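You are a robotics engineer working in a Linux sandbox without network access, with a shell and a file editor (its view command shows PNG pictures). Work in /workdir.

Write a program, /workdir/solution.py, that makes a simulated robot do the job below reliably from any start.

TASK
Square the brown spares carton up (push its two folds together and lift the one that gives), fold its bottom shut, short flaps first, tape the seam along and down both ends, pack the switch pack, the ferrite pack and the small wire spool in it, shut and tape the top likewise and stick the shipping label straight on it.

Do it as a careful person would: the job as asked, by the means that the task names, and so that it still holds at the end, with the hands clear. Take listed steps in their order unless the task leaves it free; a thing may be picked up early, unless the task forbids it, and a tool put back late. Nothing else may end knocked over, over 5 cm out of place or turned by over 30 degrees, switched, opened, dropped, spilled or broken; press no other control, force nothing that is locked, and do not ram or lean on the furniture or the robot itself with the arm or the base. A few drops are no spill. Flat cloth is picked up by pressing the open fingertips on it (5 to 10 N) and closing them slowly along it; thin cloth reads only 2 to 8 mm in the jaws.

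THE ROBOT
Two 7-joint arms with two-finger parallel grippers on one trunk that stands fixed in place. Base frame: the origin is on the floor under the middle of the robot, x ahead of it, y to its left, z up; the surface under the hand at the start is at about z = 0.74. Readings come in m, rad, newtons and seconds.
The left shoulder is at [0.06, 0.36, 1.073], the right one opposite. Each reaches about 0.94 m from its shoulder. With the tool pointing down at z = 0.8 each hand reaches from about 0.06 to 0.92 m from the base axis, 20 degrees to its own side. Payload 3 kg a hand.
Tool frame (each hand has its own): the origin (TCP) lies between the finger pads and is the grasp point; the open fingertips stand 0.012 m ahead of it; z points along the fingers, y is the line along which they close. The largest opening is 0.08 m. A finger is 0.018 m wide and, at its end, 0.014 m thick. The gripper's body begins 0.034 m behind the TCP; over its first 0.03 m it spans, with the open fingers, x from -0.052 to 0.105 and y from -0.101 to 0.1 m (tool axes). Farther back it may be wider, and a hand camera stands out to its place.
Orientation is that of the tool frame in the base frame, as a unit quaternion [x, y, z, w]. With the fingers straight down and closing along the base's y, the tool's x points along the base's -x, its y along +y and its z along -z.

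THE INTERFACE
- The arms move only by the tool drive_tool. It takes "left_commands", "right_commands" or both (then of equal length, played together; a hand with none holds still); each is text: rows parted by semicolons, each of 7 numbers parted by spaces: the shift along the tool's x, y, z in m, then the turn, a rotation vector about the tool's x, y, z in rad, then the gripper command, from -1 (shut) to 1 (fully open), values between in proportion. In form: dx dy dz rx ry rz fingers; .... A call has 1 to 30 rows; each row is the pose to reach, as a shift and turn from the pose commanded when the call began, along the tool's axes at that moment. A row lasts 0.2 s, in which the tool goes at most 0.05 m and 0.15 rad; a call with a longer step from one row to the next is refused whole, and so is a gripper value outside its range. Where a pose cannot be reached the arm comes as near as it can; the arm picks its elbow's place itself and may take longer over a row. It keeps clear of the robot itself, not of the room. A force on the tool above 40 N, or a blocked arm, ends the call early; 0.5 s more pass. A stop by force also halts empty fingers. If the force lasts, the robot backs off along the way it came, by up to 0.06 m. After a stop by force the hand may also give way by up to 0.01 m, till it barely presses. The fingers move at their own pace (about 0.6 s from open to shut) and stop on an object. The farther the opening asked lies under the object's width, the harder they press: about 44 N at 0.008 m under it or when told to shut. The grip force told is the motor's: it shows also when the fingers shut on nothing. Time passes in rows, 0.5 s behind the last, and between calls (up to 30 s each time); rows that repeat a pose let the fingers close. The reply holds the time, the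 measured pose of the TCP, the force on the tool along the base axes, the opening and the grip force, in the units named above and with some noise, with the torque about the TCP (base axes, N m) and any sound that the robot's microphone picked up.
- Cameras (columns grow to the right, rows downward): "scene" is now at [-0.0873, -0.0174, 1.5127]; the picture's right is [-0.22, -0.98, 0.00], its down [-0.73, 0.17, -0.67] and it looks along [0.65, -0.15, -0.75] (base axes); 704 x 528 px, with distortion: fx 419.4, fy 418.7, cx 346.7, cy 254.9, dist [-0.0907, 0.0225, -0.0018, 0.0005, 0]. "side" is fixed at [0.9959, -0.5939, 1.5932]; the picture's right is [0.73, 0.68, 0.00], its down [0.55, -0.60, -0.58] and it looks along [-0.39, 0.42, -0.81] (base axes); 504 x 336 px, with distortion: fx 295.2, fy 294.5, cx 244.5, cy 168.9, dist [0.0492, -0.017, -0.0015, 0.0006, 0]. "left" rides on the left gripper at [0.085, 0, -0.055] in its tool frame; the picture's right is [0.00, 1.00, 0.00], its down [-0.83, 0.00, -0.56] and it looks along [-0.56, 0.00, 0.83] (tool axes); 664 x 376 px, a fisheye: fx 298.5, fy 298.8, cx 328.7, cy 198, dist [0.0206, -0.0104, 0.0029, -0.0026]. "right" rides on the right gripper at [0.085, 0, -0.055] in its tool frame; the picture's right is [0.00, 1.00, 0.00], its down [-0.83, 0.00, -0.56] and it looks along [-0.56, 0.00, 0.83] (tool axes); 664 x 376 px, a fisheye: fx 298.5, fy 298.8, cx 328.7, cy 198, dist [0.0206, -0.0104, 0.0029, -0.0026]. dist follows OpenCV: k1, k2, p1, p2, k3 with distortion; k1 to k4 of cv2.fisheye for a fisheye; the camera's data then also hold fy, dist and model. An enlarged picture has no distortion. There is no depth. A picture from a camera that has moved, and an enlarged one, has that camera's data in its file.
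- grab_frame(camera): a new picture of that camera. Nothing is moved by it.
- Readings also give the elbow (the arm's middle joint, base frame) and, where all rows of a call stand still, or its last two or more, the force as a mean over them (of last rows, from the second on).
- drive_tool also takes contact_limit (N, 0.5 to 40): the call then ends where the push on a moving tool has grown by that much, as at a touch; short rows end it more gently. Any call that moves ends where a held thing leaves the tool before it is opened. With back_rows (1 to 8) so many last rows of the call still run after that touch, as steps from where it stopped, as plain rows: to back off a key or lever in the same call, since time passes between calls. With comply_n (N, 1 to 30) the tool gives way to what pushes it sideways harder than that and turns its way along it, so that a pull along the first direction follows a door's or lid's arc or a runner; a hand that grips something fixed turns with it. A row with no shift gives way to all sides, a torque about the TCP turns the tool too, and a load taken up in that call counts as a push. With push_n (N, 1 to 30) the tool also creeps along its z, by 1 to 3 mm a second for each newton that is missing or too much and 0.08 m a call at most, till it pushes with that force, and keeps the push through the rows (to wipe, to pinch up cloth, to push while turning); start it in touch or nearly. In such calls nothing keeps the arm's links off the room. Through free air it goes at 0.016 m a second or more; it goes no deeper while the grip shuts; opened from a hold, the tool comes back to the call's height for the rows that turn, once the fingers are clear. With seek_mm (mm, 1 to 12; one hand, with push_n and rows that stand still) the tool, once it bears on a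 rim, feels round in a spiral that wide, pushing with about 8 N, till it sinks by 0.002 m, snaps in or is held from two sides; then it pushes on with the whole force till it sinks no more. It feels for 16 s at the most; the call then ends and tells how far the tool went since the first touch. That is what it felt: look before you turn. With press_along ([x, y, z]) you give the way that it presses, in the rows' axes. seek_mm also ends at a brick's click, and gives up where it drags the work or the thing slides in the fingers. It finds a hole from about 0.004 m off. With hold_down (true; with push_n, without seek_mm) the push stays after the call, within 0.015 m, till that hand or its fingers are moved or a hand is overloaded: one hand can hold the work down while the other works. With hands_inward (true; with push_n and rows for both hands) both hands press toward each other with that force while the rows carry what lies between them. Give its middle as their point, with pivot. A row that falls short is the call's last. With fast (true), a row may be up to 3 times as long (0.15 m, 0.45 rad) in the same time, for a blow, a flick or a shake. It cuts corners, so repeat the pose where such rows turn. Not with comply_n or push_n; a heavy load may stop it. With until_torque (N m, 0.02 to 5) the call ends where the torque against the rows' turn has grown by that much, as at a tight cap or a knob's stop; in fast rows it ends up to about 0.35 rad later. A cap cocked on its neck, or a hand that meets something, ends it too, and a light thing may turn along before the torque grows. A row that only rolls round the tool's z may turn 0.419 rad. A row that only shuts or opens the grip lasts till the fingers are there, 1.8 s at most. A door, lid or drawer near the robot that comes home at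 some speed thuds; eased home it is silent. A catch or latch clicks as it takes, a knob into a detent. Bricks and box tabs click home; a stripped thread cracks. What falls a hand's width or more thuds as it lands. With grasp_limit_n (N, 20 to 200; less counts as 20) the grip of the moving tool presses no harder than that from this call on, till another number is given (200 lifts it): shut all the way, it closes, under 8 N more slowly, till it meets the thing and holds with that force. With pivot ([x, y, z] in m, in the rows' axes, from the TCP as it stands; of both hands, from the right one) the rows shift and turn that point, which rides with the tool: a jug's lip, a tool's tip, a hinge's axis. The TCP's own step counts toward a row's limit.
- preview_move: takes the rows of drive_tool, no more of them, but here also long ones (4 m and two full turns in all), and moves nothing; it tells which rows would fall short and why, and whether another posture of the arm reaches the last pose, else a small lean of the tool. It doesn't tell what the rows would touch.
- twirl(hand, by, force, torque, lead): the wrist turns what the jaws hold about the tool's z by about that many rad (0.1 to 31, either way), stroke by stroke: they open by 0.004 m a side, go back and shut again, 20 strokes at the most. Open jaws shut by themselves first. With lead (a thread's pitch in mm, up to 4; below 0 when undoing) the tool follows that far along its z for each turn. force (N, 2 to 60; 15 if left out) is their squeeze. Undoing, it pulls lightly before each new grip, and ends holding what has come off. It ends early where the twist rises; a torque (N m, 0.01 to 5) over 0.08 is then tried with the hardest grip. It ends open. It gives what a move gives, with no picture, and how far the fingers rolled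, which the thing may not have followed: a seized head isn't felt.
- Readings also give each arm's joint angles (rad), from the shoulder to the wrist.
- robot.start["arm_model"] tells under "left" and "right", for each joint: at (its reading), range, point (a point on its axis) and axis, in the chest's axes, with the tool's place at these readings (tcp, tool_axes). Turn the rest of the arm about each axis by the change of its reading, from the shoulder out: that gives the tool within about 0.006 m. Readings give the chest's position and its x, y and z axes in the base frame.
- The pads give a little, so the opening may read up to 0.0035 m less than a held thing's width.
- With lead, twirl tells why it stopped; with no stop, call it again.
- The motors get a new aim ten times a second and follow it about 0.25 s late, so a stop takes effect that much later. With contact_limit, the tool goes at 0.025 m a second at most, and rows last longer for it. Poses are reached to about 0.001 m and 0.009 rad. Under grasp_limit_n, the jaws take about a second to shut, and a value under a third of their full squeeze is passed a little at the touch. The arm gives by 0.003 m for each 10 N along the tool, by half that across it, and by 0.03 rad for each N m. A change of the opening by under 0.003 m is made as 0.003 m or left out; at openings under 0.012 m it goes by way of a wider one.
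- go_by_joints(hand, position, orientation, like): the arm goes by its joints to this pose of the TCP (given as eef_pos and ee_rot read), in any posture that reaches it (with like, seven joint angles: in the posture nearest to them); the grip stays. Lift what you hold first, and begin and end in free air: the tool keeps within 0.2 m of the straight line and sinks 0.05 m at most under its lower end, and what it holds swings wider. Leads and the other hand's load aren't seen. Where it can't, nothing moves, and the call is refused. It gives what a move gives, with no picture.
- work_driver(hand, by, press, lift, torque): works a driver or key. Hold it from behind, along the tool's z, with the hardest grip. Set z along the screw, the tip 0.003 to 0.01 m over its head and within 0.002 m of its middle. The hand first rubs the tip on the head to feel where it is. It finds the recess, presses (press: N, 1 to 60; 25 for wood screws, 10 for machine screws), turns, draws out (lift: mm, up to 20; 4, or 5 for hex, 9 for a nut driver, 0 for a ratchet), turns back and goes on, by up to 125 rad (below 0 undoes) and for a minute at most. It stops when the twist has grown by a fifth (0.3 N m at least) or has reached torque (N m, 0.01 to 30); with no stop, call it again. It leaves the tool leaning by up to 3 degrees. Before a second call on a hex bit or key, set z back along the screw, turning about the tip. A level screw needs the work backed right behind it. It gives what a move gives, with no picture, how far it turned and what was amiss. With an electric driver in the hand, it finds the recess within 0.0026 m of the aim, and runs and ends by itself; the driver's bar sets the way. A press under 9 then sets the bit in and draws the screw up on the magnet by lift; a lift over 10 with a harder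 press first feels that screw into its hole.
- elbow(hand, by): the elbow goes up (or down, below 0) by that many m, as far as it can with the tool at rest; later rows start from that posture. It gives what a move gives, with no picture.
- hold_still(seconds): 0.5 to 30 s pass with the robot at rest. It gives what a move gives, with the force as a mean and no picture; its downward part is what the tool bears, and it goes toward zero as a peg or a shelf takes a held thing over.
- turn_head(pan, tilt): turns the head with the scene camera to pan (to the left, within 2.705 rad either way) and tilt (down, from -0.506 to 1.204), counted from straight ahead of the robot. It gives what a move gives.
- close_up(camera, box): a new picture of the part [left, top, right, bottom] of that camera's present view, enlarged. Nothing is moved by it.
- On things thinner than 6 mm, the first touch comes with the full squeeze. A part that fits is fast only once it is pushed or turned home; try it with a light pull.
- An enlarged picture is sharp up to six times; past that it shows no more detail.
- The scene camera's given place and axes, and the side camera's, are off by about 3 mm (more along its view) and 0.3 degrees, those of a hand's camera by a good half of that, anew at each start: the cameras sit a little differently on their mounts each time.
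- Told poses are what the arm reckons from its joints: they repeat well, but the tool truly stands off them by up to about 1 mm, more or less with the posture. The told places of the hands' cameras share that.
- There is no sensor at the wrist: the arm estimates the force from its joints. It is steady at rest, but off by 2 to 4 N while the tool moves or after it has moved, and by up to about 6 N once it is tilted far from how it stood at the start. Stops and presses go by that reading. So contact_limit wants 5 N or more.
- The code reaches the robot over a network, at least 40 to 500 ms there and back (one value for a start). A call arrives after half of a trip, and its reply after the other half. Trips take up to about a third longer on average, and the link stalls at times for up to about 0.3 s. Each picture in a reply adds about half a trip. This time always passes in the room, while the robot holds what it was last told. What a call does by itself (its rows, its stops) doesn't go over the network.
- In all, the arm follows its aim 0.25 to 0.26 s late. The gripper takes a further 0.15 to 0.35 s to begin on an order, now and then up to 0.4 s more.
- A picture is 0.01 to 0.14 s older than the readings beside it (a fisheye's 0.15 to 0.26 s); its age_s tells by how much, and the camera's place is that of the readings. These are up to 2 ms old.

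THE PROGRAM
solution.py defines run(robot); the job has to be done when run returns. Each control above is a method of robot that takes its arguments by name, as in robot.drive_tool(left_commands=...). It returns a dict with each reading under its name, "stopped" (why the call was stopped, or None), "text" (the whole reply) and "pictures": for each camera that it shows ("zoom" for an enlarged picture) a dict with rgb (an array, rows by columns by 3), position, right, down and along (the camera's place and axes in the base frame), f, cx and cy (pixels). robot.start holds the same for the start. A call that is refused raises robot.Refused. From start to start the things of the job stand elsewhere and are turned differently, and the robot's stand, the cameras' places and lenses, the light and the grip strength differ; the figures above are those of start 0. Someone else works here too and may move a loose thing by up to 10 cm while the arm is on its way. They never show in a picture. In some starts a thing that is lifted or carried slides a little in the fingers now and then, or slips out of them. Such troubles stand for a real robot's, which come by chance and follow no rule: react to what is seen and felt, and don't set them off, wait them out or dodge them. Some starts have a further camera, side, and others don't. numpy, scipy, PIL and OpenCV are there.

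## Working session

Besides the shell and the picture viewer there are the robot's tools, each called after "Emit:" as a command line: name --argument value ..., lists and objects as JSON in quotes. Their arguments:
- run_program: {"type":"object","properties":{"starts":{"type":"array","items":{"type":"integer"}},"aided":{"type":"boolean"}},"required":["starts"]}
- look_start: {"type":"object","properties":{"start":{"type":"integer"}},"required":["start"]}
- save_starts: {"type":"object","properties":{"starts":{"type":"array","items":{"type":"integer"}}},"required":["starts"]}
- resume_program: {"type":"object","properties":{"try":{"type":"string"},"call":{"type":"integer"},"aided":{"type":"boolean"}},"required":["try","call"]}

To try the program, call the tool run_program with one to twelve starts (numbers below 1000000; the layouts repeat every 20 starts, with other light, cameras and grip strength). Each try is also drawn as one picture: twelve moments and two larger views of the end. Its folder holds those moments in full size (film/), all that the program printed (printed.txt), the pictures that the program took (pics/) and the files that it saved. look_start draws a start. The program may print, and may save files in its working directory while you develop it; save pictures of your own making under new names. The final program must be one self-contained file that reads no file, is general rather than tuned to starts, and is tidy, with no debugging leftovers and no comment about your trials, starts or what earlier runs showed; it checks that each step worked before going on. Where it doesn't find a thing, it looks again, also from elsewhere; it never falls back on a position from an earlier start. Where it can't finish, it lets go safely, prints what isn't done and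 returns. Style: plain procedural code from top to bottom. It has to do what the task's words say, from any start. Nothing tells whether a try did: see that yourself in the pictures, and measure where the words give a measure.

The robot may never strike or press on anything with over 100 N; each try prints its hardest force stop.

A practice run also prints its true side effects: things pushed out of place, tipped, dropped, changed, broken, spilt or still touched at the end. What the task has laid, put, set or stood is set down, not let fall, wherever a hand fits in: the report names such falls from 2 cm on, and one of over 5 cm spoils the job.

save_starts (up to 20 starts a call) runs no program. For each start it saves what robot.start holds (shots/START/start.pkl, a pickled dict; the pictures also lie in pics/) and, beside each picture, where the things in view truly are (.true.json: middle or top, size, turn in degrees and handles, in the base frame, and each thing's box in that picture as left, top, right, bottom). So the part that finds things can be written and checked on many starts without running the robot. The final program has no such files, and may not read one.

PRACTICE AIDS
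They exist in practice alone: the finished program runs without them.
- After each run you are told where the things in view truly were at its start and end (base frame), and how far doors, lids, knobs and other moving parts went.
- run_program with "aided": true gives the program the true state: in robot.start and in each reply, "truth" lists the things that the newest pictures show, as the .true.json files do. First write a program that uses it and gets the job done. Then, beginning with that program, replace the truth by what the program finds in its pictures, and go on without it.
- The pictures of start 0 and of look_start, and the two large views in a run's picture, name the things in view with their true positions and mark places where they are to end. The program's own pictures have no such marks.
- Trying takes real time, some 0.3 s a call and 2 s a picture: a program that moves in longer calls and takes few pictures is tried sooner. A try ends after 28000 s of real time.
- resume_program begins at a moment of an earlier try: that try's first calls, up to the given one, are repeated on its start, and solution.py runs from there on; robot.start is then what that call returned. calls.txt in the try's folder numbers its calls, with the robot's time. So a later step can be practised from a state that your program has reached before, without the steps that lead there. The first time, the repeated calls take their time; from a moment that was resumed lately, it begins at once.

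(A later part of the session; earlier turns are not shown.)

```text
truly, at the end (base frame, m): brown spares carton middle [0.597, -0.348, 0.787], turned -167.0 degrees; switch pack middle [0.631, -0.263, 0.764], turned -167.0 degrees; brown spares carton inside top [0.58, -0.273, 0.748], turned -167.0 degrees; ferrite pack middle [0.53, -0.293, 0.763], turned -165.0 degrees; small wire spool middle [0.633, -0.264, 0.797], turned 39.0 degrees; shipping label middle [0.568, -0.236, 0.835], turned -76.0 degrees; red tape gun middle [0.612, -0.617, 0.769], turned -5.0 degrees
truly, parts that move: brown spares carton back bottom flap turns from 90 (shut) to 0 (open) degrees: 0 at the start, -102.9 to 90.3 on the way, 90 at the end; brown spares carton back wall turns from 90 (shut) to 0 (open) degrees: 178 at the start, 45 to 178 on the way, 92.5 at the end; brown spares carton right bottom flap turns from 90 (shut) to 0 (open) degrees: -0 at the start, -0 to 90 on the way, 89.7 at the end; brown spares carton right wall turns from 90 (shut) to 0 (open) degrees: 2 at the start, 2 to 135 on the way, 87.5 at the end; brown spares carton back top flap turns from 90 (shut) to 0 (open) degrees: 0 at the start, -104.9 to 90.3 on the way, 90.2 at the end; brown spares carton front bottom flap turns from 90 (shut) to 0 (open) degrees: 0 at the start, -102.3 to 90.3 on the way, 90 at the end; brown spares carton left bottom flap turns from 90 (shut) to 0 (open) degrees: 0 at the start, 0 to 90 on the way, 89.7 at the end; brown spares carton left wall turns from 90 (shut) to 0 (open) degrees: 2 at the start, 2 to 135 on the way, 87.5 at the end

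start 167: the program ran to its end; ended at 870 s after 407 calls; force stops 0; side effects: none; picture: runs/094_start167/film.png
truly, at the start (base frame, m): brown spares carton middle [0.522, -0.044, 0.742], turned -83.0 degrees; switch pack middle [0.458, 0.153, 0.757], turned -65.0 degrees; brown spares carton inside top [0.483, -0.048, 0.818], turned -83.0 degrees; ferrite pack middle [0.569, 0.226, 0.756], turned -77.0 degrees; small wire spool middle [0.489, 0.334, 0.756], turned 84.0 degrees; shipping label middle [0.682, 0.271, 0.815], turned -68.0 degrees; brown spares carton left bottom flap middle [0.439, -0.018, 0.748], turned to 0.0 degrees (shut 90.0, open 0.0); brown spares carton front bottom flap middle [0.439, -0.053, 0.742], turned to 0.0 degrees (shut 90.0, open 0.0); brown spares carton left wall middle [0.518, -0.009, 0.748], turned to 2.0 degrees (shut 90.0, open 0.0); brown spares carton back bottom flap middle [0.456, -0.202, 0.751], turned to 0.0 degrees (shut 90.0, open 0.0); brown spares carton back wall middle [0.54, -0.193, 0.751], turned to 178.0 degrees (shut 90.0, open 0.0); brown spares carton left top flap middle [0.598, 0.0, 0.748], turned to 0.0 degrees (shut 90.0, open 0.0); brown spares carton front top flap middle [0.606, -0.034, 0.742], turned to 0.0 degrees (shut 90.0, open 0.0); brown spares carton right bottom flap middle [0.464, -0.237, 0.744], turned to -0.0 degrees (shut 90.0, open 0.0); brown spares carton back top flap middle [0.623, -0.183, 0.751], turned to 0.0 degrees (shut 90.0, open 0.0); label feeder middle [0.712, 0.283, 0.777], turned -68.0 degrees
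truly, at the end (base frame, m): brown spares carton middle [0.572, -0.164, 0.787], turned -154.0 degrees; switch pack middle [0.583, -0.075, 0.764], turned 25.0 degrees; brown spares carton inside top [0.538, -0.095, 0.748], turned -154.0 degrees; ferrite pack middle [0.486, -0.116, 0.763], turned -154.0 degrees; small wire spool middle [0.582, -0.075, 0.797], turned 109.0 degrees; shipping label middle [0.52, -0.064, 0.835], turned -65.0 degrees
truly, parts that move: brown spares carton left bottom flap turns from 90 (shut) to 0 (open) degrees: 0 at the start, 0 to 90 on the way, 89.7 at the end; brown spares carton front bottom flap turns from 90 (shut) to 0 (open) degrees: 0 at the start, -102.7 to 90.3 on the way, 90 at the end; brown spares carton left wall turns from 90 (shut) to 0 (open) degrees: 2 at the start, 2 to 135 on the way, 87.5 at the end; brown spares carton back bottom flap turns from 90 (shut) to 0 (open) degrees: 0 at the start, -102.5 to 90.3 on the way, 90 at the end; brown spares carton back wall turns from 90 (shut) to 0 (open) degrees: 178 at the start, 45 to 178 on the way, 92.5 at the end; brown spares carton left top flap turns from 90 (shut) to 0 (open) degrees: 0 at the start, -1.6 to 92.9 on the way, 89.8 at the end; brown spares carton front top flap turns from 90 (shut) to 0 (open) degrees: 0 at the start, -103.8 to 90.3 on the way, 90.1 at the end; brown spares carton right bottom flap turns from 90 (shut) to 0 (open) degrees: -0 at the start, -0 to 90 on the way, 89.7 at the end

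start 173: the program ran to its end; ended at 842 s after 378 calls; force stops 0; side effects: none; picture: runs/094_start173/film.png
truly, at the start (base frame, m): brown spares carton middle [0.628, -0.036, 0.742], turned -95.0 degrees; switch pack middle [0.533, 0.183, 0.757], turned -74.0 degrees; brown spares carton inside top [0.589, -0.033, 0.818], turned -95.0 degrees; ferrite pack middle [0.643, 0.172, 0.756], turned 21.0 degrees; small wire spool middle [0.529, 0.293, 0.756], turned 83.0 degrees; shipping label middle [0.741, 0.252, 0.815], turned -84.0 degrees; brown spares carton front bottom flap middle [0.545, -0.029, 0.742], turned to 0.0 degrees (shut 90.0, open 0.0); brown spares carton left bottom flap middle [0.552, 0.006, 0.748], turned to 0.0 degrees (shut 90.0, open 0.0); brown spares carton back bottom flap middle [0.532, -0.178, 0.751], turned to 0.0 degrees (shut 90.0, open 0.0); brown spares carton right bottom flap middle [0.533, -0.213, 0.744], turned to -0.0 degrees (shut 90.0, open 0.0); brown spares carton left wall middle [0.632, -0.001, 0.748], turned to 2.0 degrees (shut 90.0, open 0.0); brown spares carton back wall middle [0.615, -0.185, 0.751], turned to 178.0 degrees (shut 90.0, open 0.0); brown spares carton right wall middle [0.612, -0.221, 0.744], turned to 2.0 degrees (shut 90.0, open 0.0); brown spares carton left top flap middle [0.711, -0.008, 0.748], turned to 0.0 degrees (shut 90.0, open 0.0); brown spares carton front top flap middle [0.712, -0.044, 0.742], turned to 0.0 degrees (shut 90.0, open 0.0); brown spares carton back top flap middle [0.699, -0.193, 0.751], turned to 0.0 degrees (shut 90.0, open 0.0)
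truly, at the end (base frame, m): brown spares carton middle [0.609, -0.159, 0.787], turned -163.0 degrees; switch pack middle [0.634, -0.07, 0.764], turned 17.0 degrees; brown spares carton inside top [0.587, -0.085, 0.748], turned -163.0 degrees; ferrite pack middle [0.534, -0.101, 0.763], turned 17.0 degrees; small wire spool middle [0.635, -0.069, 0.797], turned 85.0 degrees; shipping label middle [0.573, -0.054, 0.835], turned -73.0 degrees
truly, parts that move: brown spares carton front bottom flap turns from 90 (shut) to 0 (open) degrees: 0 at the start, -103.4 to 90.3 on the way, 90 at the end; brown spares carton left bottom flap turns from 90 (shut) to 0 (open) degrees: 0 at the start, 0 to 90 on the way, 89.7 at the end; brown spares carton back bottom flap turns from 90 (shut) to 0 (open) degrees: 0 at the start, -103.4 to 90.3 on the way, 90 at the end; brown spares carton right bottom flap turns from 90 (shut) to 0 (open) degrees: -0 at the start, -0 to 90 on the way, 89.7 at the end; brown spares carton left wall turns from 90 (shut) to 0 (open) degrees: 2 at the start, 2 to 135 on the way, 87.5 at the end; brown spares carton back wall turns from 90 (shut) to 0 (open) degrees: 178 at the start, 45 to 178 on the way, 92.5 at the end; brown spares carton right wall turns from 90 (shut) to 0 (open) degrees: 2 at the start, 2 to 135 on the way, 87.5 at the end; brown spares carton left top flap turns from 90 (shut) to 0 (open) degrees: 0 at the start, -2.1 to 92.2 on the way, 89.9 at the end

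start 175: the program ran to its end; ended at 961 s after 427 calls; force stops 0; side effects: none; picture: runs/094_start175/film.png
truly, at the start (base frame, m): brown spares carton middle [0.619, -0.082, 0.742], turned -97.0 degrees; switch pack middle [0.512, 0.146, 0.757], turned -112.0 degrees; brown spares carton inside top [0.58, -0.077, 0.818], turned -97.0 degrees; ferrite pack middle [0.606, 0.154, 0.756], turned -89.0 degrees; small wire spool middle [0.538, 0.303, 0.756], turned 113.0 degrees; shipping label middle [0.7, 0.285, 0.815], turned -88.0 degrees; brown spares carton left wall middle [0.623, -0.047, 0.748], turned to 2.0 degrees (shut 90.0, open 0.0); label feeder middle [0.733, 0.286, 0.777], turned -88.0 degrees; brown spares carton left top flap middle [0.703, -0.057, 0.748], turned to 0.0 degrees (shut 90.0, open 0.0); brown spares carton front top flap middle [0.702, -0.092, 0.742], turned to 0.0 degrees (shut 90.0, open 0.0); brown spares carton back wall middle [0.601, -0.231, 0.751], turned to 178.0 degrees (shut 90.0, open 0.0); brown spares carton back top flap middle [0.684, -0.241, 0.751], turned to 0.0 degrees (shut 90.0, open 0.0); brown spares carton left bottom flap middle [0.544, -0.037, 0.748], turned to 0.0 degrees (shut 90.0, open 0.0); brown spares carton front bottom flap middle [0.536, -0.072, 0.742], turned to 0.0 degrees (shut 90.0, open 0.0); brown spares carton back bottom flap middle [0.518, -0.221, 0.751], turned to 0.0 degrees (shut 90.0, open 0.0); brown spares carton right wall middle [0.597, -0.266, 0.744], turned to 2.0 degrees (shut 90.0, open 0.0)
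truly, at the end (base frame, m): brown spares carton middle [0.598, -0.214, 0.787], turned -166.0 degrees; switch pack middle [0.626, -0.128, 0.764], turned 14.0 degrees; brown spares carton inside top [0.579, -0.139, 0.748], turned -166.0 degrees; ferrite pack middle [0.525, -0.152, 0.763], turned -166.0 degrees; small wire spool middle [0.625, -0.127, 0.797], turned -109.0 degrees; shipping label middle [0.571, -0.106, 0.835], turned -76.0 degrees
truly, parts that move: brown spares carton left wall turns from 90 (shut) to 0 (open) degrees: 2 at the start, 2 to 135 on the way, 87.5 at the end; brown spares carton left top flap turns from 90 (shut) to 0 (open) degrees: 0 at the start, -2 to 93 on the way, 89.8 at the end; brown spares carton front top flap turns from 90 (shut) to 0 (open) degrees: 0 at the start, -105.5 to 90.3 on the way, 90.2 at the end; brown spares carton back wall turns from 90 (shut) to 0 (open) degrees: 178 at the start, 45 to 178 on the way, 92.5 at the end; brown spares carton back top flap turns from 90 (shut) to 0 (open) degrees: 0 at the start, -104.6 to 90.3 on the way, 90.2 at the end; brown spares carton left bottom flap turns from 90 (shut) to 0 (open) degrees: 0 at the start, 0 to 90.3 on the way, 89.7 at the end; brown spares carton front bottom flap turns from 90 (shut) to 0 (open) degrees: 0 at the start, -103.1 to 90.3 on the way, 90 at the end; brown spares carton back bottom flap turns from 90 (shut) to 0 (open) degrees: 0 at the start, -101.6 to 90.3 on the way, 90 at the end
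Trouble: a move ended early (stopped in row 15 (left hand): the held thing left the tool; the commanded pose is now the measured one).

start 178: the program ran to its end; ended at 987 s after 469 calls; force stops 0; side effects: none; picture: runs/094_start178/film.png
truly, at the start (base frame, m): brown spares carton middle [0.586, -0.244, 0.742], turned -105.0 degrees; switch pack middle [0.503, 0.005, 0.757], turned 58.0 degrees; brown spares carton inside top [0.548, -0.234, 0.818], turned -105.0 degrees; ferrite pack middle [0.626, 0.012, 0.756], turned 49.0 degrees; small wire spool middle [0.578, 0.107, 0.756], turned 95.0 degrees; shipping label middle [0.742, 0.1, 0.815], turned -90.0 degrees; label feeder middle [0.775, 0.1, 0.777], turned -90.0 degrees; brown spares carton left wall middle [0.595, -0.21, 0.748], turned to 2.0 degrees (shut 90.0, open 0.0); brown spares carton back wall middle [0.548, -0.389, 0.751], turned to 178.0 degrees (shut 90.0, open 0.0); brown spares carton front top flap middle [0.667, -0.266, 0.742], turned to 0.0 degrees (shut 90.0, open 0.0); brown spares carton left top flap middle [0.673, -0.231, 0.748], turned to 0.0 degrees (shut 90.0, open 0.0); brown spares carton back top flap middle [0.629, -0.411, 0.751], turned to 0.0 degrees (shut 90.0, open 0.0); brown spares carton left bottom flap middle [0.518, -0.19, 0.748], turned to 0.0 degrees (shut 90.0, open 0.0); brown spares carton front bottom flap middle [0.505, -0.223, 0.742], turned to 0.0 degrees (shut 90.0, open 0.0); brown spares carton back bottom flap middle [0.467, -0.368, 0.751], turned to 0.0 degrees (shut 90.0, open 0.0); brown spares carton right wall middle [0.539, -0.423, 0.744], turned to 2.0 degrees (shut 90.0, open 0.0)
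truly, at the end (base frame, m): brown spares carton middle [0.576, -0.338, 0.787], turned -159.0 degrees; switch pack middle [0.597, -0.25, 0.764], turned 21.0 degrees; brown spares carton inside top [0.549, -0.267, 0.748], turned -159.0 degrees; ferrite pack middle [0.501, -0.287, 0.763], turned 21.0 degrees; small wire spool middle [0.598, -0.25, 0.797], turned -4.0 degrees; shipping label middle [0.542, -0.229, 0.835], turned -69.0 degrees
truly, parts that move: brown spares carton left wall turns from 90 (shut) to 0 (open) degrees: 2 at the start, 2 to 135 on the way, 88.2 at the end; brown spares carton back wall turns from 90 (shut) to 0 (open) degrees: 178 at the start, 45 to 178 on the way, 91.8 at the end; brown spares carton front top flap turns from 90 (shut) to 0 (open) degrees: 0 at the start, -106.2 to 90.3 on the way, 90.2 at the end; brown spares carton left top flap turns from 90 (shut) to 0 (open) degrees: 0 at the start, -2 to 90.5 on the way, 89.9 at the end; brown spares carton back top flap turns from 90 (shut) to 0 (open) degrees: 0 at the start, -103.8 to 90.3 on the way, 90.2 at the end; brown spares carton left bottom flap turns from 90 (shut) to 0 (open) degrees: 0 at the start, 0 to 90 on the way, 89.7 at the end; brown spares carton front bottom flap turns from 90 (shut) to 0 (open) degrees: 0 at the start, -103.3 to 90.3 on the way, 90 at the end; brown spares carton back bottom flap turns from 90 (shut) to 0 (open) degrees: 0 at the start, -102.5 to 90.3 on the way, 90 at the end
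Trouble: a move ended early (stopped in row 12 (right hand): the held thing left the tool; the commanded pose is now the measured one).

start 188: the program ran to its end; ended at 969 s after 457 calls; force stops 0; side effects: none; picture: runs/094_start188/film.png
truly, at the start (base frame, m): brown spares carton middle [0.452, -0.062, 0.742], turned -71.0 degrees; switch pack middle [0.337, 0.142, 0.757], turned -177.0 degrees; brown spares carton inside top [0.415, -0.075, 0.818], turned -71.0 degrees; ferrite pack middle [0.47, 0.241, 0.756], turned -9.0 degrees; small wire spool middle [0.416, 0.338, 0.756], turned 71.0 degrees; shipping label middle [0.593, 0.262, 0.815], turned -102.0 degrees; brown spares carton back top flap middle [0.58, -0.176, 0.751], turned to 0.0 degrees (shut 90.0, open 0.0); label feeder middle [0.625, 0.255, 0.777], turned -102.0 degrees; carton leaflet middle [0.838, -0.016, 0.873], turned -89.0 degrees; brown spares carton front top flap middle [0.531, -0.035, 0.742], turned to 0.0 degrees (shut 90.0, open 0.0); brown spares carton left top flap middle [0.516, -0.003, 0.748], turned to 0.0 degrees (shut 90.0, open 0.0); brown spares carton back wall middle [0.501, -0.204, 0.751], turned to 178.0 degrees (shut 90.0, open 0.0); brown spares carton left wall middle [0.441, -0.029, 0.748], turned to 2.0 degrees (shut 90.0, open 0.0); brown spares carton back bottom flap middle [0.422, -0.231, 0.751], turned to 0.0 degrees (shut 90.0, open 0.0); brown spares carton right bottom flap middle [0.437, -0.263, 0.744], turned to -0.0 degrees (shut 90.0, open 0.0); brown spares carton front bottom flap middle [0.373, -0.09, 0.742], turned to 0.0 degrees (shut 90.0, open 0.0)
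truly, at the end (base frame, m): brown spares carton middle [0.515, -0.175, 0.787], turned -150.0 degrees; switch pack middle [0.525, -0.081, 0.764], turned -151.0 degrees; brown spares carton inside top [0.477, -0.108, 0.748], turned -150.0 degrees; ferrite pack middle [0.432, -0.132, 0.763], turned -150.0 degrees; small wire spool middle [0.523, -0.083, 0.797], turned -140.0 degrees; shipping label middle [0.452, -0.077, 0.835], turned -59.0 degrees; red tape gun middle [0.481, -0.425, 0.769], turned 18.0 degrees
truly, parts that move: brown spares carton back top flap turns from 90 (shut) to 0 (open) degrees: 0 at the start, -104.3 to 90.3 on the way, 90.1 at the end; brown spares carton front top flap turns from 90 (shut) to 0 (open) degrees: 0 at the start, -105.1 to 90.3 on the way, 90.1 at the end; brown spares carton left top flap turns from 90 (shut) to 0 (open) degrees: 0 at the start, -2.2 to 90.3 on the way, 89.8 at the end; brown spares carton back wall turns from 90 (shut) to 0 (open) degrees: 178 at the start, 45 to 178 on the way, 91.6 at the end; brown spares carton left wall turns from 90 (shut) to 0 (open) degrees: 2 at the start, 2 to 135 on the way, 88.4 at the end; brown spares carton back bottom flap turns from 90 (shut) to 0 (open) degrees: 0 at the start, -103.1 to 90.3 on the way, 90 at the end; brown spares carton right bottom flap turns from 90 (shut) to 0 (open) degrees: -0 at the start, -0 to 90 on the way, 89.7 at the end; brown spares carton front bottom flap turns from 90 (shut) to 0 (open) degrees: 0 at the start, -103.2 to 90.3 on the way, 90 at the end
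Trouble: the long flaps are not held shut.

start 190: the program ran to its end; ended at 931 s after 402 calls; force stops 0; side effects: none; picture: runs/094_start190/film.png
truly, at the start (base frame, m): brown spares carton middle [0.666, -0.152, 0.742], turned -95.0 degrees; switch pack middle [0.546, 0.003, 0.757], turned 57.0 degrees; brown spares carton inside top [0.627, -0.149, 0.818], turned -95.0 degrees; ferrite pack middle [0.648, 0.058, 0.756], turned -79.0 degrees; small wire spool middle [0.649, 0.177, 0.756], turned 84.0 degrees; shipping label middle [0.776, 0.142, 0.815], turned -114.0 degrees; brown spares carton back bottom flap middle [0.569, -0.294, 0.751], turned to 0.0 degrees (shut 90.0, open 0.0); brown spares carton right bottom flap middle [0.57, -0.329, 0.744], turned to -0.0 degrees (shut 90.0, open 0.0); brown spares carton front bottom flap middle [0.583, -0.144, 0.742], turned to 0.0 degrees (shut 90.0, open 0.0); brown spares carton left bottom flap middle [0.59, -0.11, 0.748], turned to 0.0 degrees (shut 90.0, open 0.0); brown spares carton back wall middle [0.653, -0.301, 0.751], turned to 178.0 degrees (shut 90.0, open 0.0); brown spares carton right wall middle [0.649, -0.337, 0.744], turned to 2.0 degrees (shut 90.0, open 0.0); brown spares carton left wall middle [0.67, -0.117, 0.748], turned to 2.0 degrees (shut 90.0, open 0.0); brown spares carton back top flap middle [0.736, -0.309, 0.751], turned to 0.0 degrees (shut 90.0, open 0.0); brown spares carton right top flap middle [0.729, -0.344, 0.744], turned to -0.0 degrees (shut 90.0, open 0.0); brown spares carton front top flap middle [0.75, -0.16, 0.742], turned to 0.0 degrees (shut 90.0, open 0.0)
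truly, at the end (base frame, m): brown spares carton middle [0.637, -0.292, 0.787], turned -173.0 degrees; switch pack middle [0.677, -0.209, 0.764], turned 7.0 degrees; brown spares carton inside top [0.628, -0.215, 0.748], turned -173.0 degrees; ferrite pack middle [0.58, -0.219, 0.763], turned -176.0 degrees; small wire spool middle [0.679, -0.208, 0.797], turned -27.0 degrees; shipping label middle [0.62, -0.178, 0.835], turned -84.0 degrees
truly, parts that move: brown spares carton back bottom flap turns from 90 (shut) to 0 (open) degrees: 0 at the start, -102.8 to 90.3 on the way, 90 at the end; brown spares carton right bottom flap turns from 90 (shut) to 0 (open) degrees: -0 at the start, -0 to 90 on the way, 89.7 at the end; brown spares carton front bottom flap turns from 90 (shut) to 0 (open) degrees: 0 at the start, -102.6 to 90.3 on the way, 90 at the end; brown spares carton left bottom flap turns from 90 (shut) to 0 (open) degrees: 0 at the start, 0 to 90 on the way, 89.7 at the end; brown spares carton back wall turns from 90 (shut) to 0 (open) degrees: 178 at the start, 45 to 178 on the way, 91.5 at the end; brown spares carton right wall turns from 90 (shut) to 0 (open) degrees: 2 at the start, 2 to 135 on the way, 88.5 at the end; brown spares carton left wall turns from 90 (shut) to 0 (open) degrees: 2 at the start, 2 to 135 on the way, 88.5 at the end; brown spares carton back top flap turns from 90 (shut) to 0 (open) degrees: 0 at the start, -103.6 to 90.3 on the way, 90.2 at the end

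start 197: the program ran to its end; ended at 972 s after 400 calls; force stops 0; side effects: none; picture: runs/094_start197/film.png
truly, at the start (base frame, m): brown spares carton middle [0.622, -0.168, 0.742], turned -98.0 degrees; switch pack middle [0.516, 0.051, 0.757], turned 104.0 degrees; brown spares carton inside top [0.583, -0.163, 0.818], turned -98.0 degrees; ferrite pack middle [0.599, 0.102, 0.756], turned -95.0 degrees; small wire spool middle [0.539, 0.205, 0.756], turned 85.0 degrees; shipping label middle [0.72, 0.237, 0.815], turned -98.0 degrees; brown spares carton left bottom flap middle [0.548, -0.123, 0.748], turned to 0.0 degrees (shut 90.0, open 0.0); brown spares carton front bottom flap middle [0.539, -0.157, 0.742], turned to 0.0 degrees (shut 90.0, open 0.0); brown spares carton left wall middle [0.627, -0.133, 0.748], turned to 2.0 degrees (shut 90.0, open 0.0); brown spares carton back bottom flap middle [0.519, -0.305, 0.751], turned to 0.0 degrees (shut 90.0, open 0.0); brown spares carton back wall middle [0.602, -0.317, 0.751], turned to 178.0 degrees (shut 90.0, open 0.0); label feeder middle [0.753, 0.232, 0.777], turned -98.0 degrees; brown spares carton left top flap middle [0.706, -0.144, 0.748], turned to 0.0 degrees (shut 90.0, open 0.0); brown spares carton front top flap middle [0.705, -0.18, 0.742], turned to 0.0 degrees (shut 90.0, open 0.0); brown spares carton right bottom flap middle [0.518, -0.341, 0.744], turned to -0.0 degrees (shut 90.0, open 0.0); brown spares carton right wall middle [0.597, -0.352, 0.744], turned to 2.0 degrees (shut 90.0, open 0.0)
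truly, at the end (base frame, m): brown spares carton middle [0.602, -0.309, 0.787], turned -168.0 degrees; switch pack middle [0.636, -0.224, 0.764], turned 12.0 degrees; brown spares carton inside top [0.585, -0.234, 0.748], turned -168.0 degrees; ferrite pack middle [0.532, -0.247, 0.763], turned -168.0 degrees; small wire spool middle [0.636, -0.224, 0.797], turned -23.0 degrees; shipping label middle [0.575, -0.197, 0.835], turned -78.0 degrees
truly, parts that move: brown spares carton left bottom flap turns from 90 (shut) to 0 (open) degrees: 0 at the start, 0 to 90 on the way, 89.7 at the end; brown spares carton front bottom flap turns from 90 (shut) to 0 (open) degrees: 0 at the start, -103 to 90.3 on the way, 90 at the end; brown spares carton left wall turns from 90 (shut) to 0 (open) degrees: 2 at the start, 2 to 135 on the way, 88.1 at the end; brown spares carton back bottom flap turns from 90 (shut) to 0 (open) degrees: 0 at the start, -102.9 to 90.3 on the way, 90 at the end; brown spares carton back wall turns from 90 (shut) to 0 (open) degrees: 178 at the start, 45 to 178 on the way, 91.9 at the end; brown spares carton left top flap turns from 90 (shut) to 0 (open) degrees: 0 at the start, -1.7 to 90.7 on the way, 89.9 at the end; brown spares carton front top flap turns from 90 (shut) to 0 (open) degrees: 0 at the start, -104.8 to 90.3 on the way, 90.1 at the end; brown spares carton right bottom flap turns from 90 (shut) to 0 (open) degrees: -0 at the start, -0 to 90 on the way, 89.7 at the end

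start 199: the program ran to its end; ended at 547 s after 251 calls; force stops 0; side effects: none; picture: runs/094_start199/film.png
truly, at the start (base frame, m): brown spares carton middle [0.477, -0.218, 0.742], turned -94.0 degrees; switch pack middle [0.37, 0.073, 0.757], turned 57.0 degrees; brown spares carton inside top [0.437, -0.216, 0.818], turned -94.0 degrees; ferrite pack middle [0.481, 0.042, 0.756], turned -93.0 degrees; small wire spool middle [0.435, 0.227, 0.756], turned 84.0 degrees; shipping label middle [0.571, 0.181, 0.815], turned -84.0 degrees; brown spares carton left top flap middle [0.559, -0.188, 0.748], turned to 0.0 degrees (shut 90.0, open 0.0); brown spares carton left wall middle [0.479, -0.183, 0.748], turned to 2.0 degrees (shut 90.0, open 0.0); brown spares carton front top flap middle [0.56, -0.224, 0.742], turned to 0.0 degrees (shut 90.0, open 0.0); label feeder middle [0.603, 0.184, 0.777], turned -84.0 degrees; brown spares carton left bottom flap middle [0.399, -0.178, 0.748], turned to 0.0 degrees (shut 90.0, open 0.0); brown spares carton front bottom flap middle [0.393, -0.213, 0.742], turned to 0.0 degrees (shut 90.0, open 0.0); brown spares carton back top flap middle [0.551, -0.373, 0.751], turned to 0.0 degrees (shut 90.0, open 0.0); brown spares carton back wall middle [0.467, -0.368, 0.751], turned to 178.0 degrees (shut 90.0, open 0.0); brown spares carton right top flap middle [0.545, -0.408, 0.744], turned to -0.0 degrees (shut 90.0, open 0.0); brown spares carton right wall middle [0.465, -0.403, 0.744], turned to 2.0 degrees (shut 90.0, open 0.0)
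truly, at the end (base frame, m): brown spares carton middle [0.532, -0.339, 0.861], turned 25.0 degrees; switch pack middle [0.37, 0.073, 0.757], turned 57.0 degrees; brown spares carton inside top [0.5, -0.269, 0.901], turned 25.0 degrees; ferrite pack middle [0.481, 0.042, 0.756], turned -93.0 degrees; small wire spool middle [0.435, 0.227, 0.756], turned 84.0 degrees; shipping label middle [0.571, 0.181, 0.815], turned -84.0 degrees; brown spares carton left bottom flap middle [0.436, -0.3, 0.903], turned to 90.0 degrees (shut 90.0, open 0.0); brown spares carton front bottom flap middle [0.516, -0.304, 0.907], turned to 90.2 degrees (shut 90.0, open 0.0); red tape gun middle [0.505, -0.567, 0.769], turned -3.0 degrees; brown spares carton left wall middle [0.4, -0.314, 0.861], turned to 88.1 degrees (shut 90.0, open 0.0)
truly, parts that move: brown spares carton left top flap turns from 90 (shut) to 0 (open) degrees: 0 at the start, -2 to 0 on the way, -1.3 at the end; brown spares carton left wall turns from 90 (shut) to 0 (open) degrees: 2 at the start, 2 to 135 on the way, 88.1 at the end; brown spares carton front top flap turns from 90 (shut) to 0 (open) degrees: 0 at the start, -2.4 to 3.3 on the way, 1.1 at the end; brown spares carton left bottom flap turns from 90 (shut) to 0 (open) degrees: 0 at the start, 0 to 90 on the way, 90 at the end; brown spares carton front bottom flap turns from 90 (shut) to 0 (open) degrees: 0 at the start, -103.3 to 90.3 on the way, 90.2 at the end; brown spares carton back top flap turns from 90 (shut) to 0 (open) degrees: 0 at the start, -1.3 to 4 on the way, 2 at the end; brown spares carton back wall turns from 90 (shut) to 0 (open) degrees: 178 at the start, 45 to 178 on the way, 91.9 at the end; brown spares carton right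 top flap turns from 90 (shut) to 0 (open) degrees: -0 at the start, -0 to 1.3 on the way, 1.3 at the end
Trouble: a move ended early (out of reach).
Trouble: a move ended early (out of reach).
Trouble: a move ended early (out of reach).
Trouble: a move ended early (out of reach).
Trouble: a move ended early (out of reach).
Not done: turning the carton over; packing the switch pack; packing the ferrite pack; packing the small wire spool; shutting and taping the top; sticking the label on.
```

```bash
cd /workdir; md5sum solution.py; python3 dev/verify.py v1.png 094_160 094_161 094_163 094_166;  python3 dev/verify.py v2.png 094_167 094_173 094_175 094_178; python3 dev/verify.py v3.png 094_188 094_190 094_197; sed -n 586,624p dev/p3_job.py; sed -n 213,405p dev/p1_motion.py
```

```text
5c46d7706b0b1b131d39bb685586e8e2  solution.py

def turn_over():
    """Rolls the carton upright between the fingertips of both hands, with a new hold half way."""
    def at(hand, angle, height, lift, gap):
        out = SIDE[hand] * Y
        axes = lean(out, 78.001 + 24 * angle / 180)
        edge = np.sign(-axes[:, 0] @ out) * 0.0088
        point = vec(-0.04, 0, height - TALL / 2) + out * (HALF_WIDTH + SKIN + gap) - axes @ vec(edge, 0, 0.012)
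        point += edge * unit(axes[:, 0] - out * (axes[:, 0] @ out))
        s, c = sincos(angle)
        middle = (abs(s) * (HALF_LENGTH + SKIN) + abs(c) * TALL / 2 + lift) * Z
        return placed((rot(Y, angle) @ point + middle, rot(Y, angle) @ axes))

    if box['rim'] == HIGH_RIM:
        if state['again']:
            see_standing()
        high, low, squeeze = 0.15, 0.088, -0.003
        first = together(at, *[(angle, high, 0.015, squeeze) for angle in range(0, 91, 10)])
        second = together(at, *[(angle, low, 0.015, squeeze) for angle in range(90, 181, 10)])
        leaving = together(at, (180, low, 0, 0.01), (180, low, 0.03, 0.04), (180, low, 0.15, 0.06))
        bring(joined(together(at, (0, high, 0.1, 0.05), (0, high, 0, 0.04)), first, second, leaving), {'left': 1, 'right': 1})
        go(together(at, (0, high, 0, 0.04), (0, high, 0, 0.012)), step=0.03)
        go(together(at, (0, high, 0, squeeze)), step=0.005)
        note('squeezed')
        go(first, step=0.025)
        go(together(at, (90, high, -0.001, squeeze)), step=0.006)
        note('on end')
        go(together(at, (90, high, 0, 0.008), (90, low, 0, 0.008)), step=0.012)
        go(together(at, (90, low, 0, squeeze)), step=0.005)
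        go(second, step=0.025)
        go(together(at, (180, low, -0.001, squeeze)), step=0.006)
        box.update(rim=LOW_RIM, top=TALL, shear=180 - box['shear'], flaps=[0] * 4)
        go(leaving, step=0.02, slack=0.1)
    see_standing()
    spread_long_flaps()


GOODS = ('switch pack', 'ferrite pack', 'small wire spool')

# ---------------------------------------------------------------- choosing the arms' postures

# Each link's length, offset and twist (modified Denavit-Hartenberg), and its shape as rods with a radius.
LINKS = [(0, 0.333, 0), (0, 0, -1), (0, 0.316, 1), (0.0825, 0, 1), (-0.0825, 0.384, -1), (0, 0, 1), (0.088, 0, 1)]
SENSE = {'left': vec(-1, 1, -1, -1, -1, -1, -1), 'right': vec(1, 1, 1, -1, 1, -1, 1)}
RODS = [(0, (0, 0, -.2), (0, 0, -.05), .075), (1, (0, 0, -.06), (0, 0, .06), .075),
        (2, (0, 0, -.22), (0, 0, -.07), .06), (3, (0, 0, -.06), (0, 0, .06), .06), (4, (0, 0, -.31), (0, 0, -.21), .06),
        (4, (0, .08, -.2), (0, .08, -.06), .028), (4, (0, .04, 0), (0, .08, 0), .048), (5, (0, 0, -.03), (0, 0, .012), .048),
        (6, (0, 0, -.04), (0, 0, .07), .044), (7, (0, -.08, -.07), (0, .08, -.07), .028),
        (7, (-.036, 0, -.068), (.094, 0, -.07), .018)]
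BALLS = np.array([(link, *p, radius) for link, a, b, radius in RODS
                  for p in np.linspace(a, b, 2 + int(np.linalg.norm(np.subtract(a, b)) / 0.04))])


def link_frames(hand, angles):
    """The frames of the seven links and of the tool, for each row of joint angles."""
    angles = angles * SENSE[hand] + vec(0, 0, 0, 0, 0, np.pi, -SIDE[hand] * np.pi / 4)
    frame, frames = np.eye(4), []
    frame[:3, 3] = 0.06, 0.36 * SIDE[hand], 0.74
    for (length, offset, twist), angle in zip(LINKS, angles.T):
        c, s, level = np.cos(angle), np.sin(angle), 1 - abs(twist)
        link = np.zeros((len(angle), 4, 4))
        link[:, 0, 0], link[:, 0, 1], link[:, 1, 0], link[:, 1, 1] = c, -s, s * level, c * level
        link[:, 2, 0], link[:, 2, 1] = s * twist, c * twist
        link[:, :3, 2], link[:, :, 3] = (0, -twist, level), (length, -offset * twist, offset * level, 1)
        frame = frame @ link
        frames.append(frame)
    flange = np.eye(4)
    flange[:3, :3], flange[2, 3] = rot(Z, -135 * SIDE[hand]), 0.207
    return np.stack(frames + [frame @ flange], 1)


def reach(hand, angles, pose, rounds):
    """Takes each posture to the pose by the least joint motion, as the arm does; also gives the miss."""
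    for _ in range(rounds):
        frames = link_frames(hand, angles)
        tcp = frames[:, 7, :3, 3]
        miss = np.c_[pose[0] - tcp, Rotation.from_matrix(pose[1] @ frames[:, 7, :3, :3].transpose(0, 2, 1)).as_rotvec()]
        axes = frames[:, :7, :3, 2] * SENSE[hand][:, None]
        gain = np.concatenate([np.cross(axes, tcp[:, None] - frames[:, :7, :3, 3]), axes], 2)
        change = (gain @ np.linalg.solve(gain.transpose(0, 2, 1) @ gain + 1e-4 * np.eye(6), miss[..., None]))[..., 0]
        angles = angles + change * np.minimum(1, 0.4 / (abs(change).max(1, keepdims=True) + 1e-9))
    return angles, np.linalg.norm(miss[:, :3], axis=1)


def arm_balls(hand, angles):
    frames = link_frames(hand, angles)[:, BALLS[:, 0].astype(int)]
    return (frames[..., :3, :3] @ BALLS[:, 1:4, None])[..., 0] + frames[..., :3, 3]


def room_gap(points):
    """How far the points lie from the things on the table, the carton and the instruction board."""
    local = (points - box['foot']) @ box['axes']
    carton = np.linalg.norm(np.maximum(abs(local) - vec(0.12, 0.12, box['top']), 0), axis=-1)
    board = (room['back'] - points[..., 0]) * 0.94 + (points[..., 2] - TABLE) * 0.34
    return np.minimum(np.minimum(points[..., 2] - TABLE - 0.05, carton), np.maximum(board, points[..., 2] - TABLE - 0.27))


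def lack(value, wanted):
    return (np.maximum(0, wanted - value) / wanted) ** 2


def follow(hand, angles, way):
    """Follows the way from each posture; gives the postures on it and a cost for all that gets tight."""
    limits = state['limits']
    trail, cost = [], np.zeros((5, len(angles)))
    for pose in way:
        before = angles
        angles, miss = reach(hand, angles, pose, 3)
        margin = np.minimum(angles - limits[:, 0], limits[:, 1] - angles).min(1)
        links = abs(BALLS[:, 0] - 3.5) < 2
        gap = (room_gap(arm_balls(hand, angles)[:, links]) - BALLS[links, 4]).min(1)
        awkward = 0.3 * lack(angles[:, 5] + 0.5, 0.8) + lack(angles[:, 3] - 0.47, 0.5) + lack(2.9 - abs(angles[:, 0]), 1)
        cost = np.maximum(cost, [lack(margin, 0.3) + 4 * lack(margin, 0.15), lack(gap, 0.04), awkward,
                                 lack(0.9 - abs(angles - before).max(1), 0.6), np.minimum(miss / 0.002, 10) ** 2])
        trail.append(angles)
    return np.array(trail), cost.sum(0)


def postures(hand, pose):
    """The arm's different postures that reach the pose."""
    seeds = np.array([(-0.8 * roll, 0.2, roll, 2.2, twist, 0.9, spin)
                      for roll in np.linspace(-1.8, 1.8, 10) for twist in (-1.3, 0, 1.3) for spin in (-2.6, -0.8, 1.0)])
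    angles, miss = reach(hand, seeds, pose, 25)
    limits, found = state['limits'], []
    angles[:, 6] = wrap(angles[:, 6] - limits[6].mean(), 2 * np.pi) + limits[6].mean()
    for q in angles[(miss < 0.001) & (np.minimum(angles - limits[:, 0], limits[:, 1] - angles).min(1) > 0.1)]:
        if all(abs(q - other).max() > 0.15 for other in found) and all(abs(q - other).max() > 0.3 for other in state['shunned']):
            found.append(q)
    return np.array(found).reshape(-1, 7)


def dense(goals):
    ways, steps = legs(goals, 0.05, 0.2)
    return {hand: way[:1] + [mix(a, b, share) for a, b, n in zip(way, way[1:], np.ceil(steps).astype(int))
                             for share in np.arange(1, n + 1) / n] for hand, way in ways.items()}


def aloft(pose):
    """The pose raised so that the whole hand clears the carton."""
    low = min((pose[1] @ vec(*p))[2] for p in [(0, 0, .012), (.11, 0, -.055), (-.052, 0, -.05), (0, .1, -.034), (0, -.1, -.034)])
    return up(pose, max(0, TABLE + max(box['top'], 0.1) + 0.02 - low - pose[0][2]))


def parked(hand, axes):
    return vec(0.45, 0.36 * SIDE[hand] - 0.06, 1.17), axes


def lookout(hand, *point):
    """A pose from which the hand's camera looks in on the carton, drawn toward the shoulder where that is far."""
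    point, axes = placed((vec(*point), lean(SIDE[hand] * Y)))
    away = point - vec(0.06, 0.36 * SIDE[hand], point[2])
    return point - unit(away) * max(0, np.linalg.norm(away) - 0.68), axes


def crossing(hand, start, goal, paired):
    """The way over the top; hands that go together turn while they are well apart."""
    start, goal = aloft(start), aloft(goal)
    apart = [shifted(pose, max(0, 0.17 - SIDE[hand] * (pose[0] - box['foot'])[1]) * SIDE[hand] * Y) for pose in (start, goal)]
    return [start] + (apart if paired else []) + [goal]


def plan(goals, alone=False):
    """The least cost of following the ways, and for each hand the posture to begin from (None: as it stands)."""
    work, options = dense(goals), {}
    for hand in HANDS:
        now = reading(hand, 'joint angles')[None]
        if hand not in goals:
            options[hand] = [(0, None, now)]
            continue
        entry, rest = work[hand][0], parked(hand, work[hand][0][1])
        options[hand] = []
        for angles, start in ((now, aim(hand)), (postures(hand, rest), rest)):
            if len(angles):
                lead = dense({hand: [start] + crossing(hand, start, entry, len(goals) > 1) + [entry]})[hand]
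                trail, cost = follow(hand, angles, lead + work[hand])
                cost += 0.02 * abs(trail[-1, :, 2]) + (0 if angles is now else 0.1)
                options[hand] += [(cost[i], None if angles is now else angles[i], trail[-len(work[hand]):, i])
                                  for i in np.argsort(cost)[:10]]
    balls = {hand: [arm_balls(hand, trail[::2]) for _, _, trail in options[hand]] for hand in HANDS}
    best = (np.inf, {})
    for (left, a), (right, b) in itertools.product(*(zip(options[hand], balls[hand]) for hand in HANDS)):
        if left[0] + right[0] < best[0]:
            gaps = np.linalg.norm(a[:, :, None] - b[:, None], axis=-1) - BALLS[:, 4] - BALLS[:, 4, None]
            cost = left[0] + right[0] + (0 if alone else 2 * lack(gaps.min(), 0.05))
            if cost < best[0]:
                best = cost, {'left': left[1], 'right': right[1]}
    return best


def easiest(goals_for, choices):
    """The first choice whose ways the arms follow with ease, or else the best of them."""
    costs = {}
    for choice in choices:
        costs[choice] = plan(goals_for(*choice))[0]
        if costs[choice] < 0.5:
            break
    return min(costs, key=costs.get)


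def by_joints(hand, pose, like):
    call('go_by_joints', hand=hand, position=[float(v) for v in pose[0]], like=[float(v) for v in like],
         orientation=[float(v) for v in Rotation.from_matrix(pose[1]).as_quat()])
    state['aim'][hand] = pose


def rise(hands):
    """Takes the hands straight up till they clear the carton, and on toward their own sides."""
    go({hand: [aloft(aim(hand)), mix(aloft(aim(hand)), parked(hand, aim(hand)[1]), 0.7)] for hand in hands}, slack=1)


def bring(goals, grips=None):
    """Brings the hands over the top to the first pose of their ways, in postures that suit the whole ways."""
    for _ in range(3):
        starts = {hand: like for hand, like in plan(goals)[1].items() if like is not None}
        if starts:
            rise(goals)
        for hand, like in starts.items():
            by_joints(hand, parked(hand, goals[hand][0][1]), like)
        missed = [like for hand, like in starts.items() if abs(reading(hand, 'joint angles') - like).max() > 0.3]
        state['shunned'] += missed
        if not missed:
            break
    go({hand: crossing(hand, aim(hand), way[0], len(goals) > 1) + way[:1] for hand, way in goals.items()}, grips, slack=0.03)


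def clear_away(*hands):
    """Takes free hands up and out to their sides, where they hide and hinder nothing."""
    for hand in hands:
        aside = vec(0.4, 0.6 * SIDE[hand], 1.15), lean(-X)
        if np.linalg.norm(aim(hand)[0] - aside[0]) > 0.02:
            rise([hand])
            by_joints(hand, aside, [-0.6, -0.45, 0.0, 2.32, 0.0, 1.27, -0.6])
```

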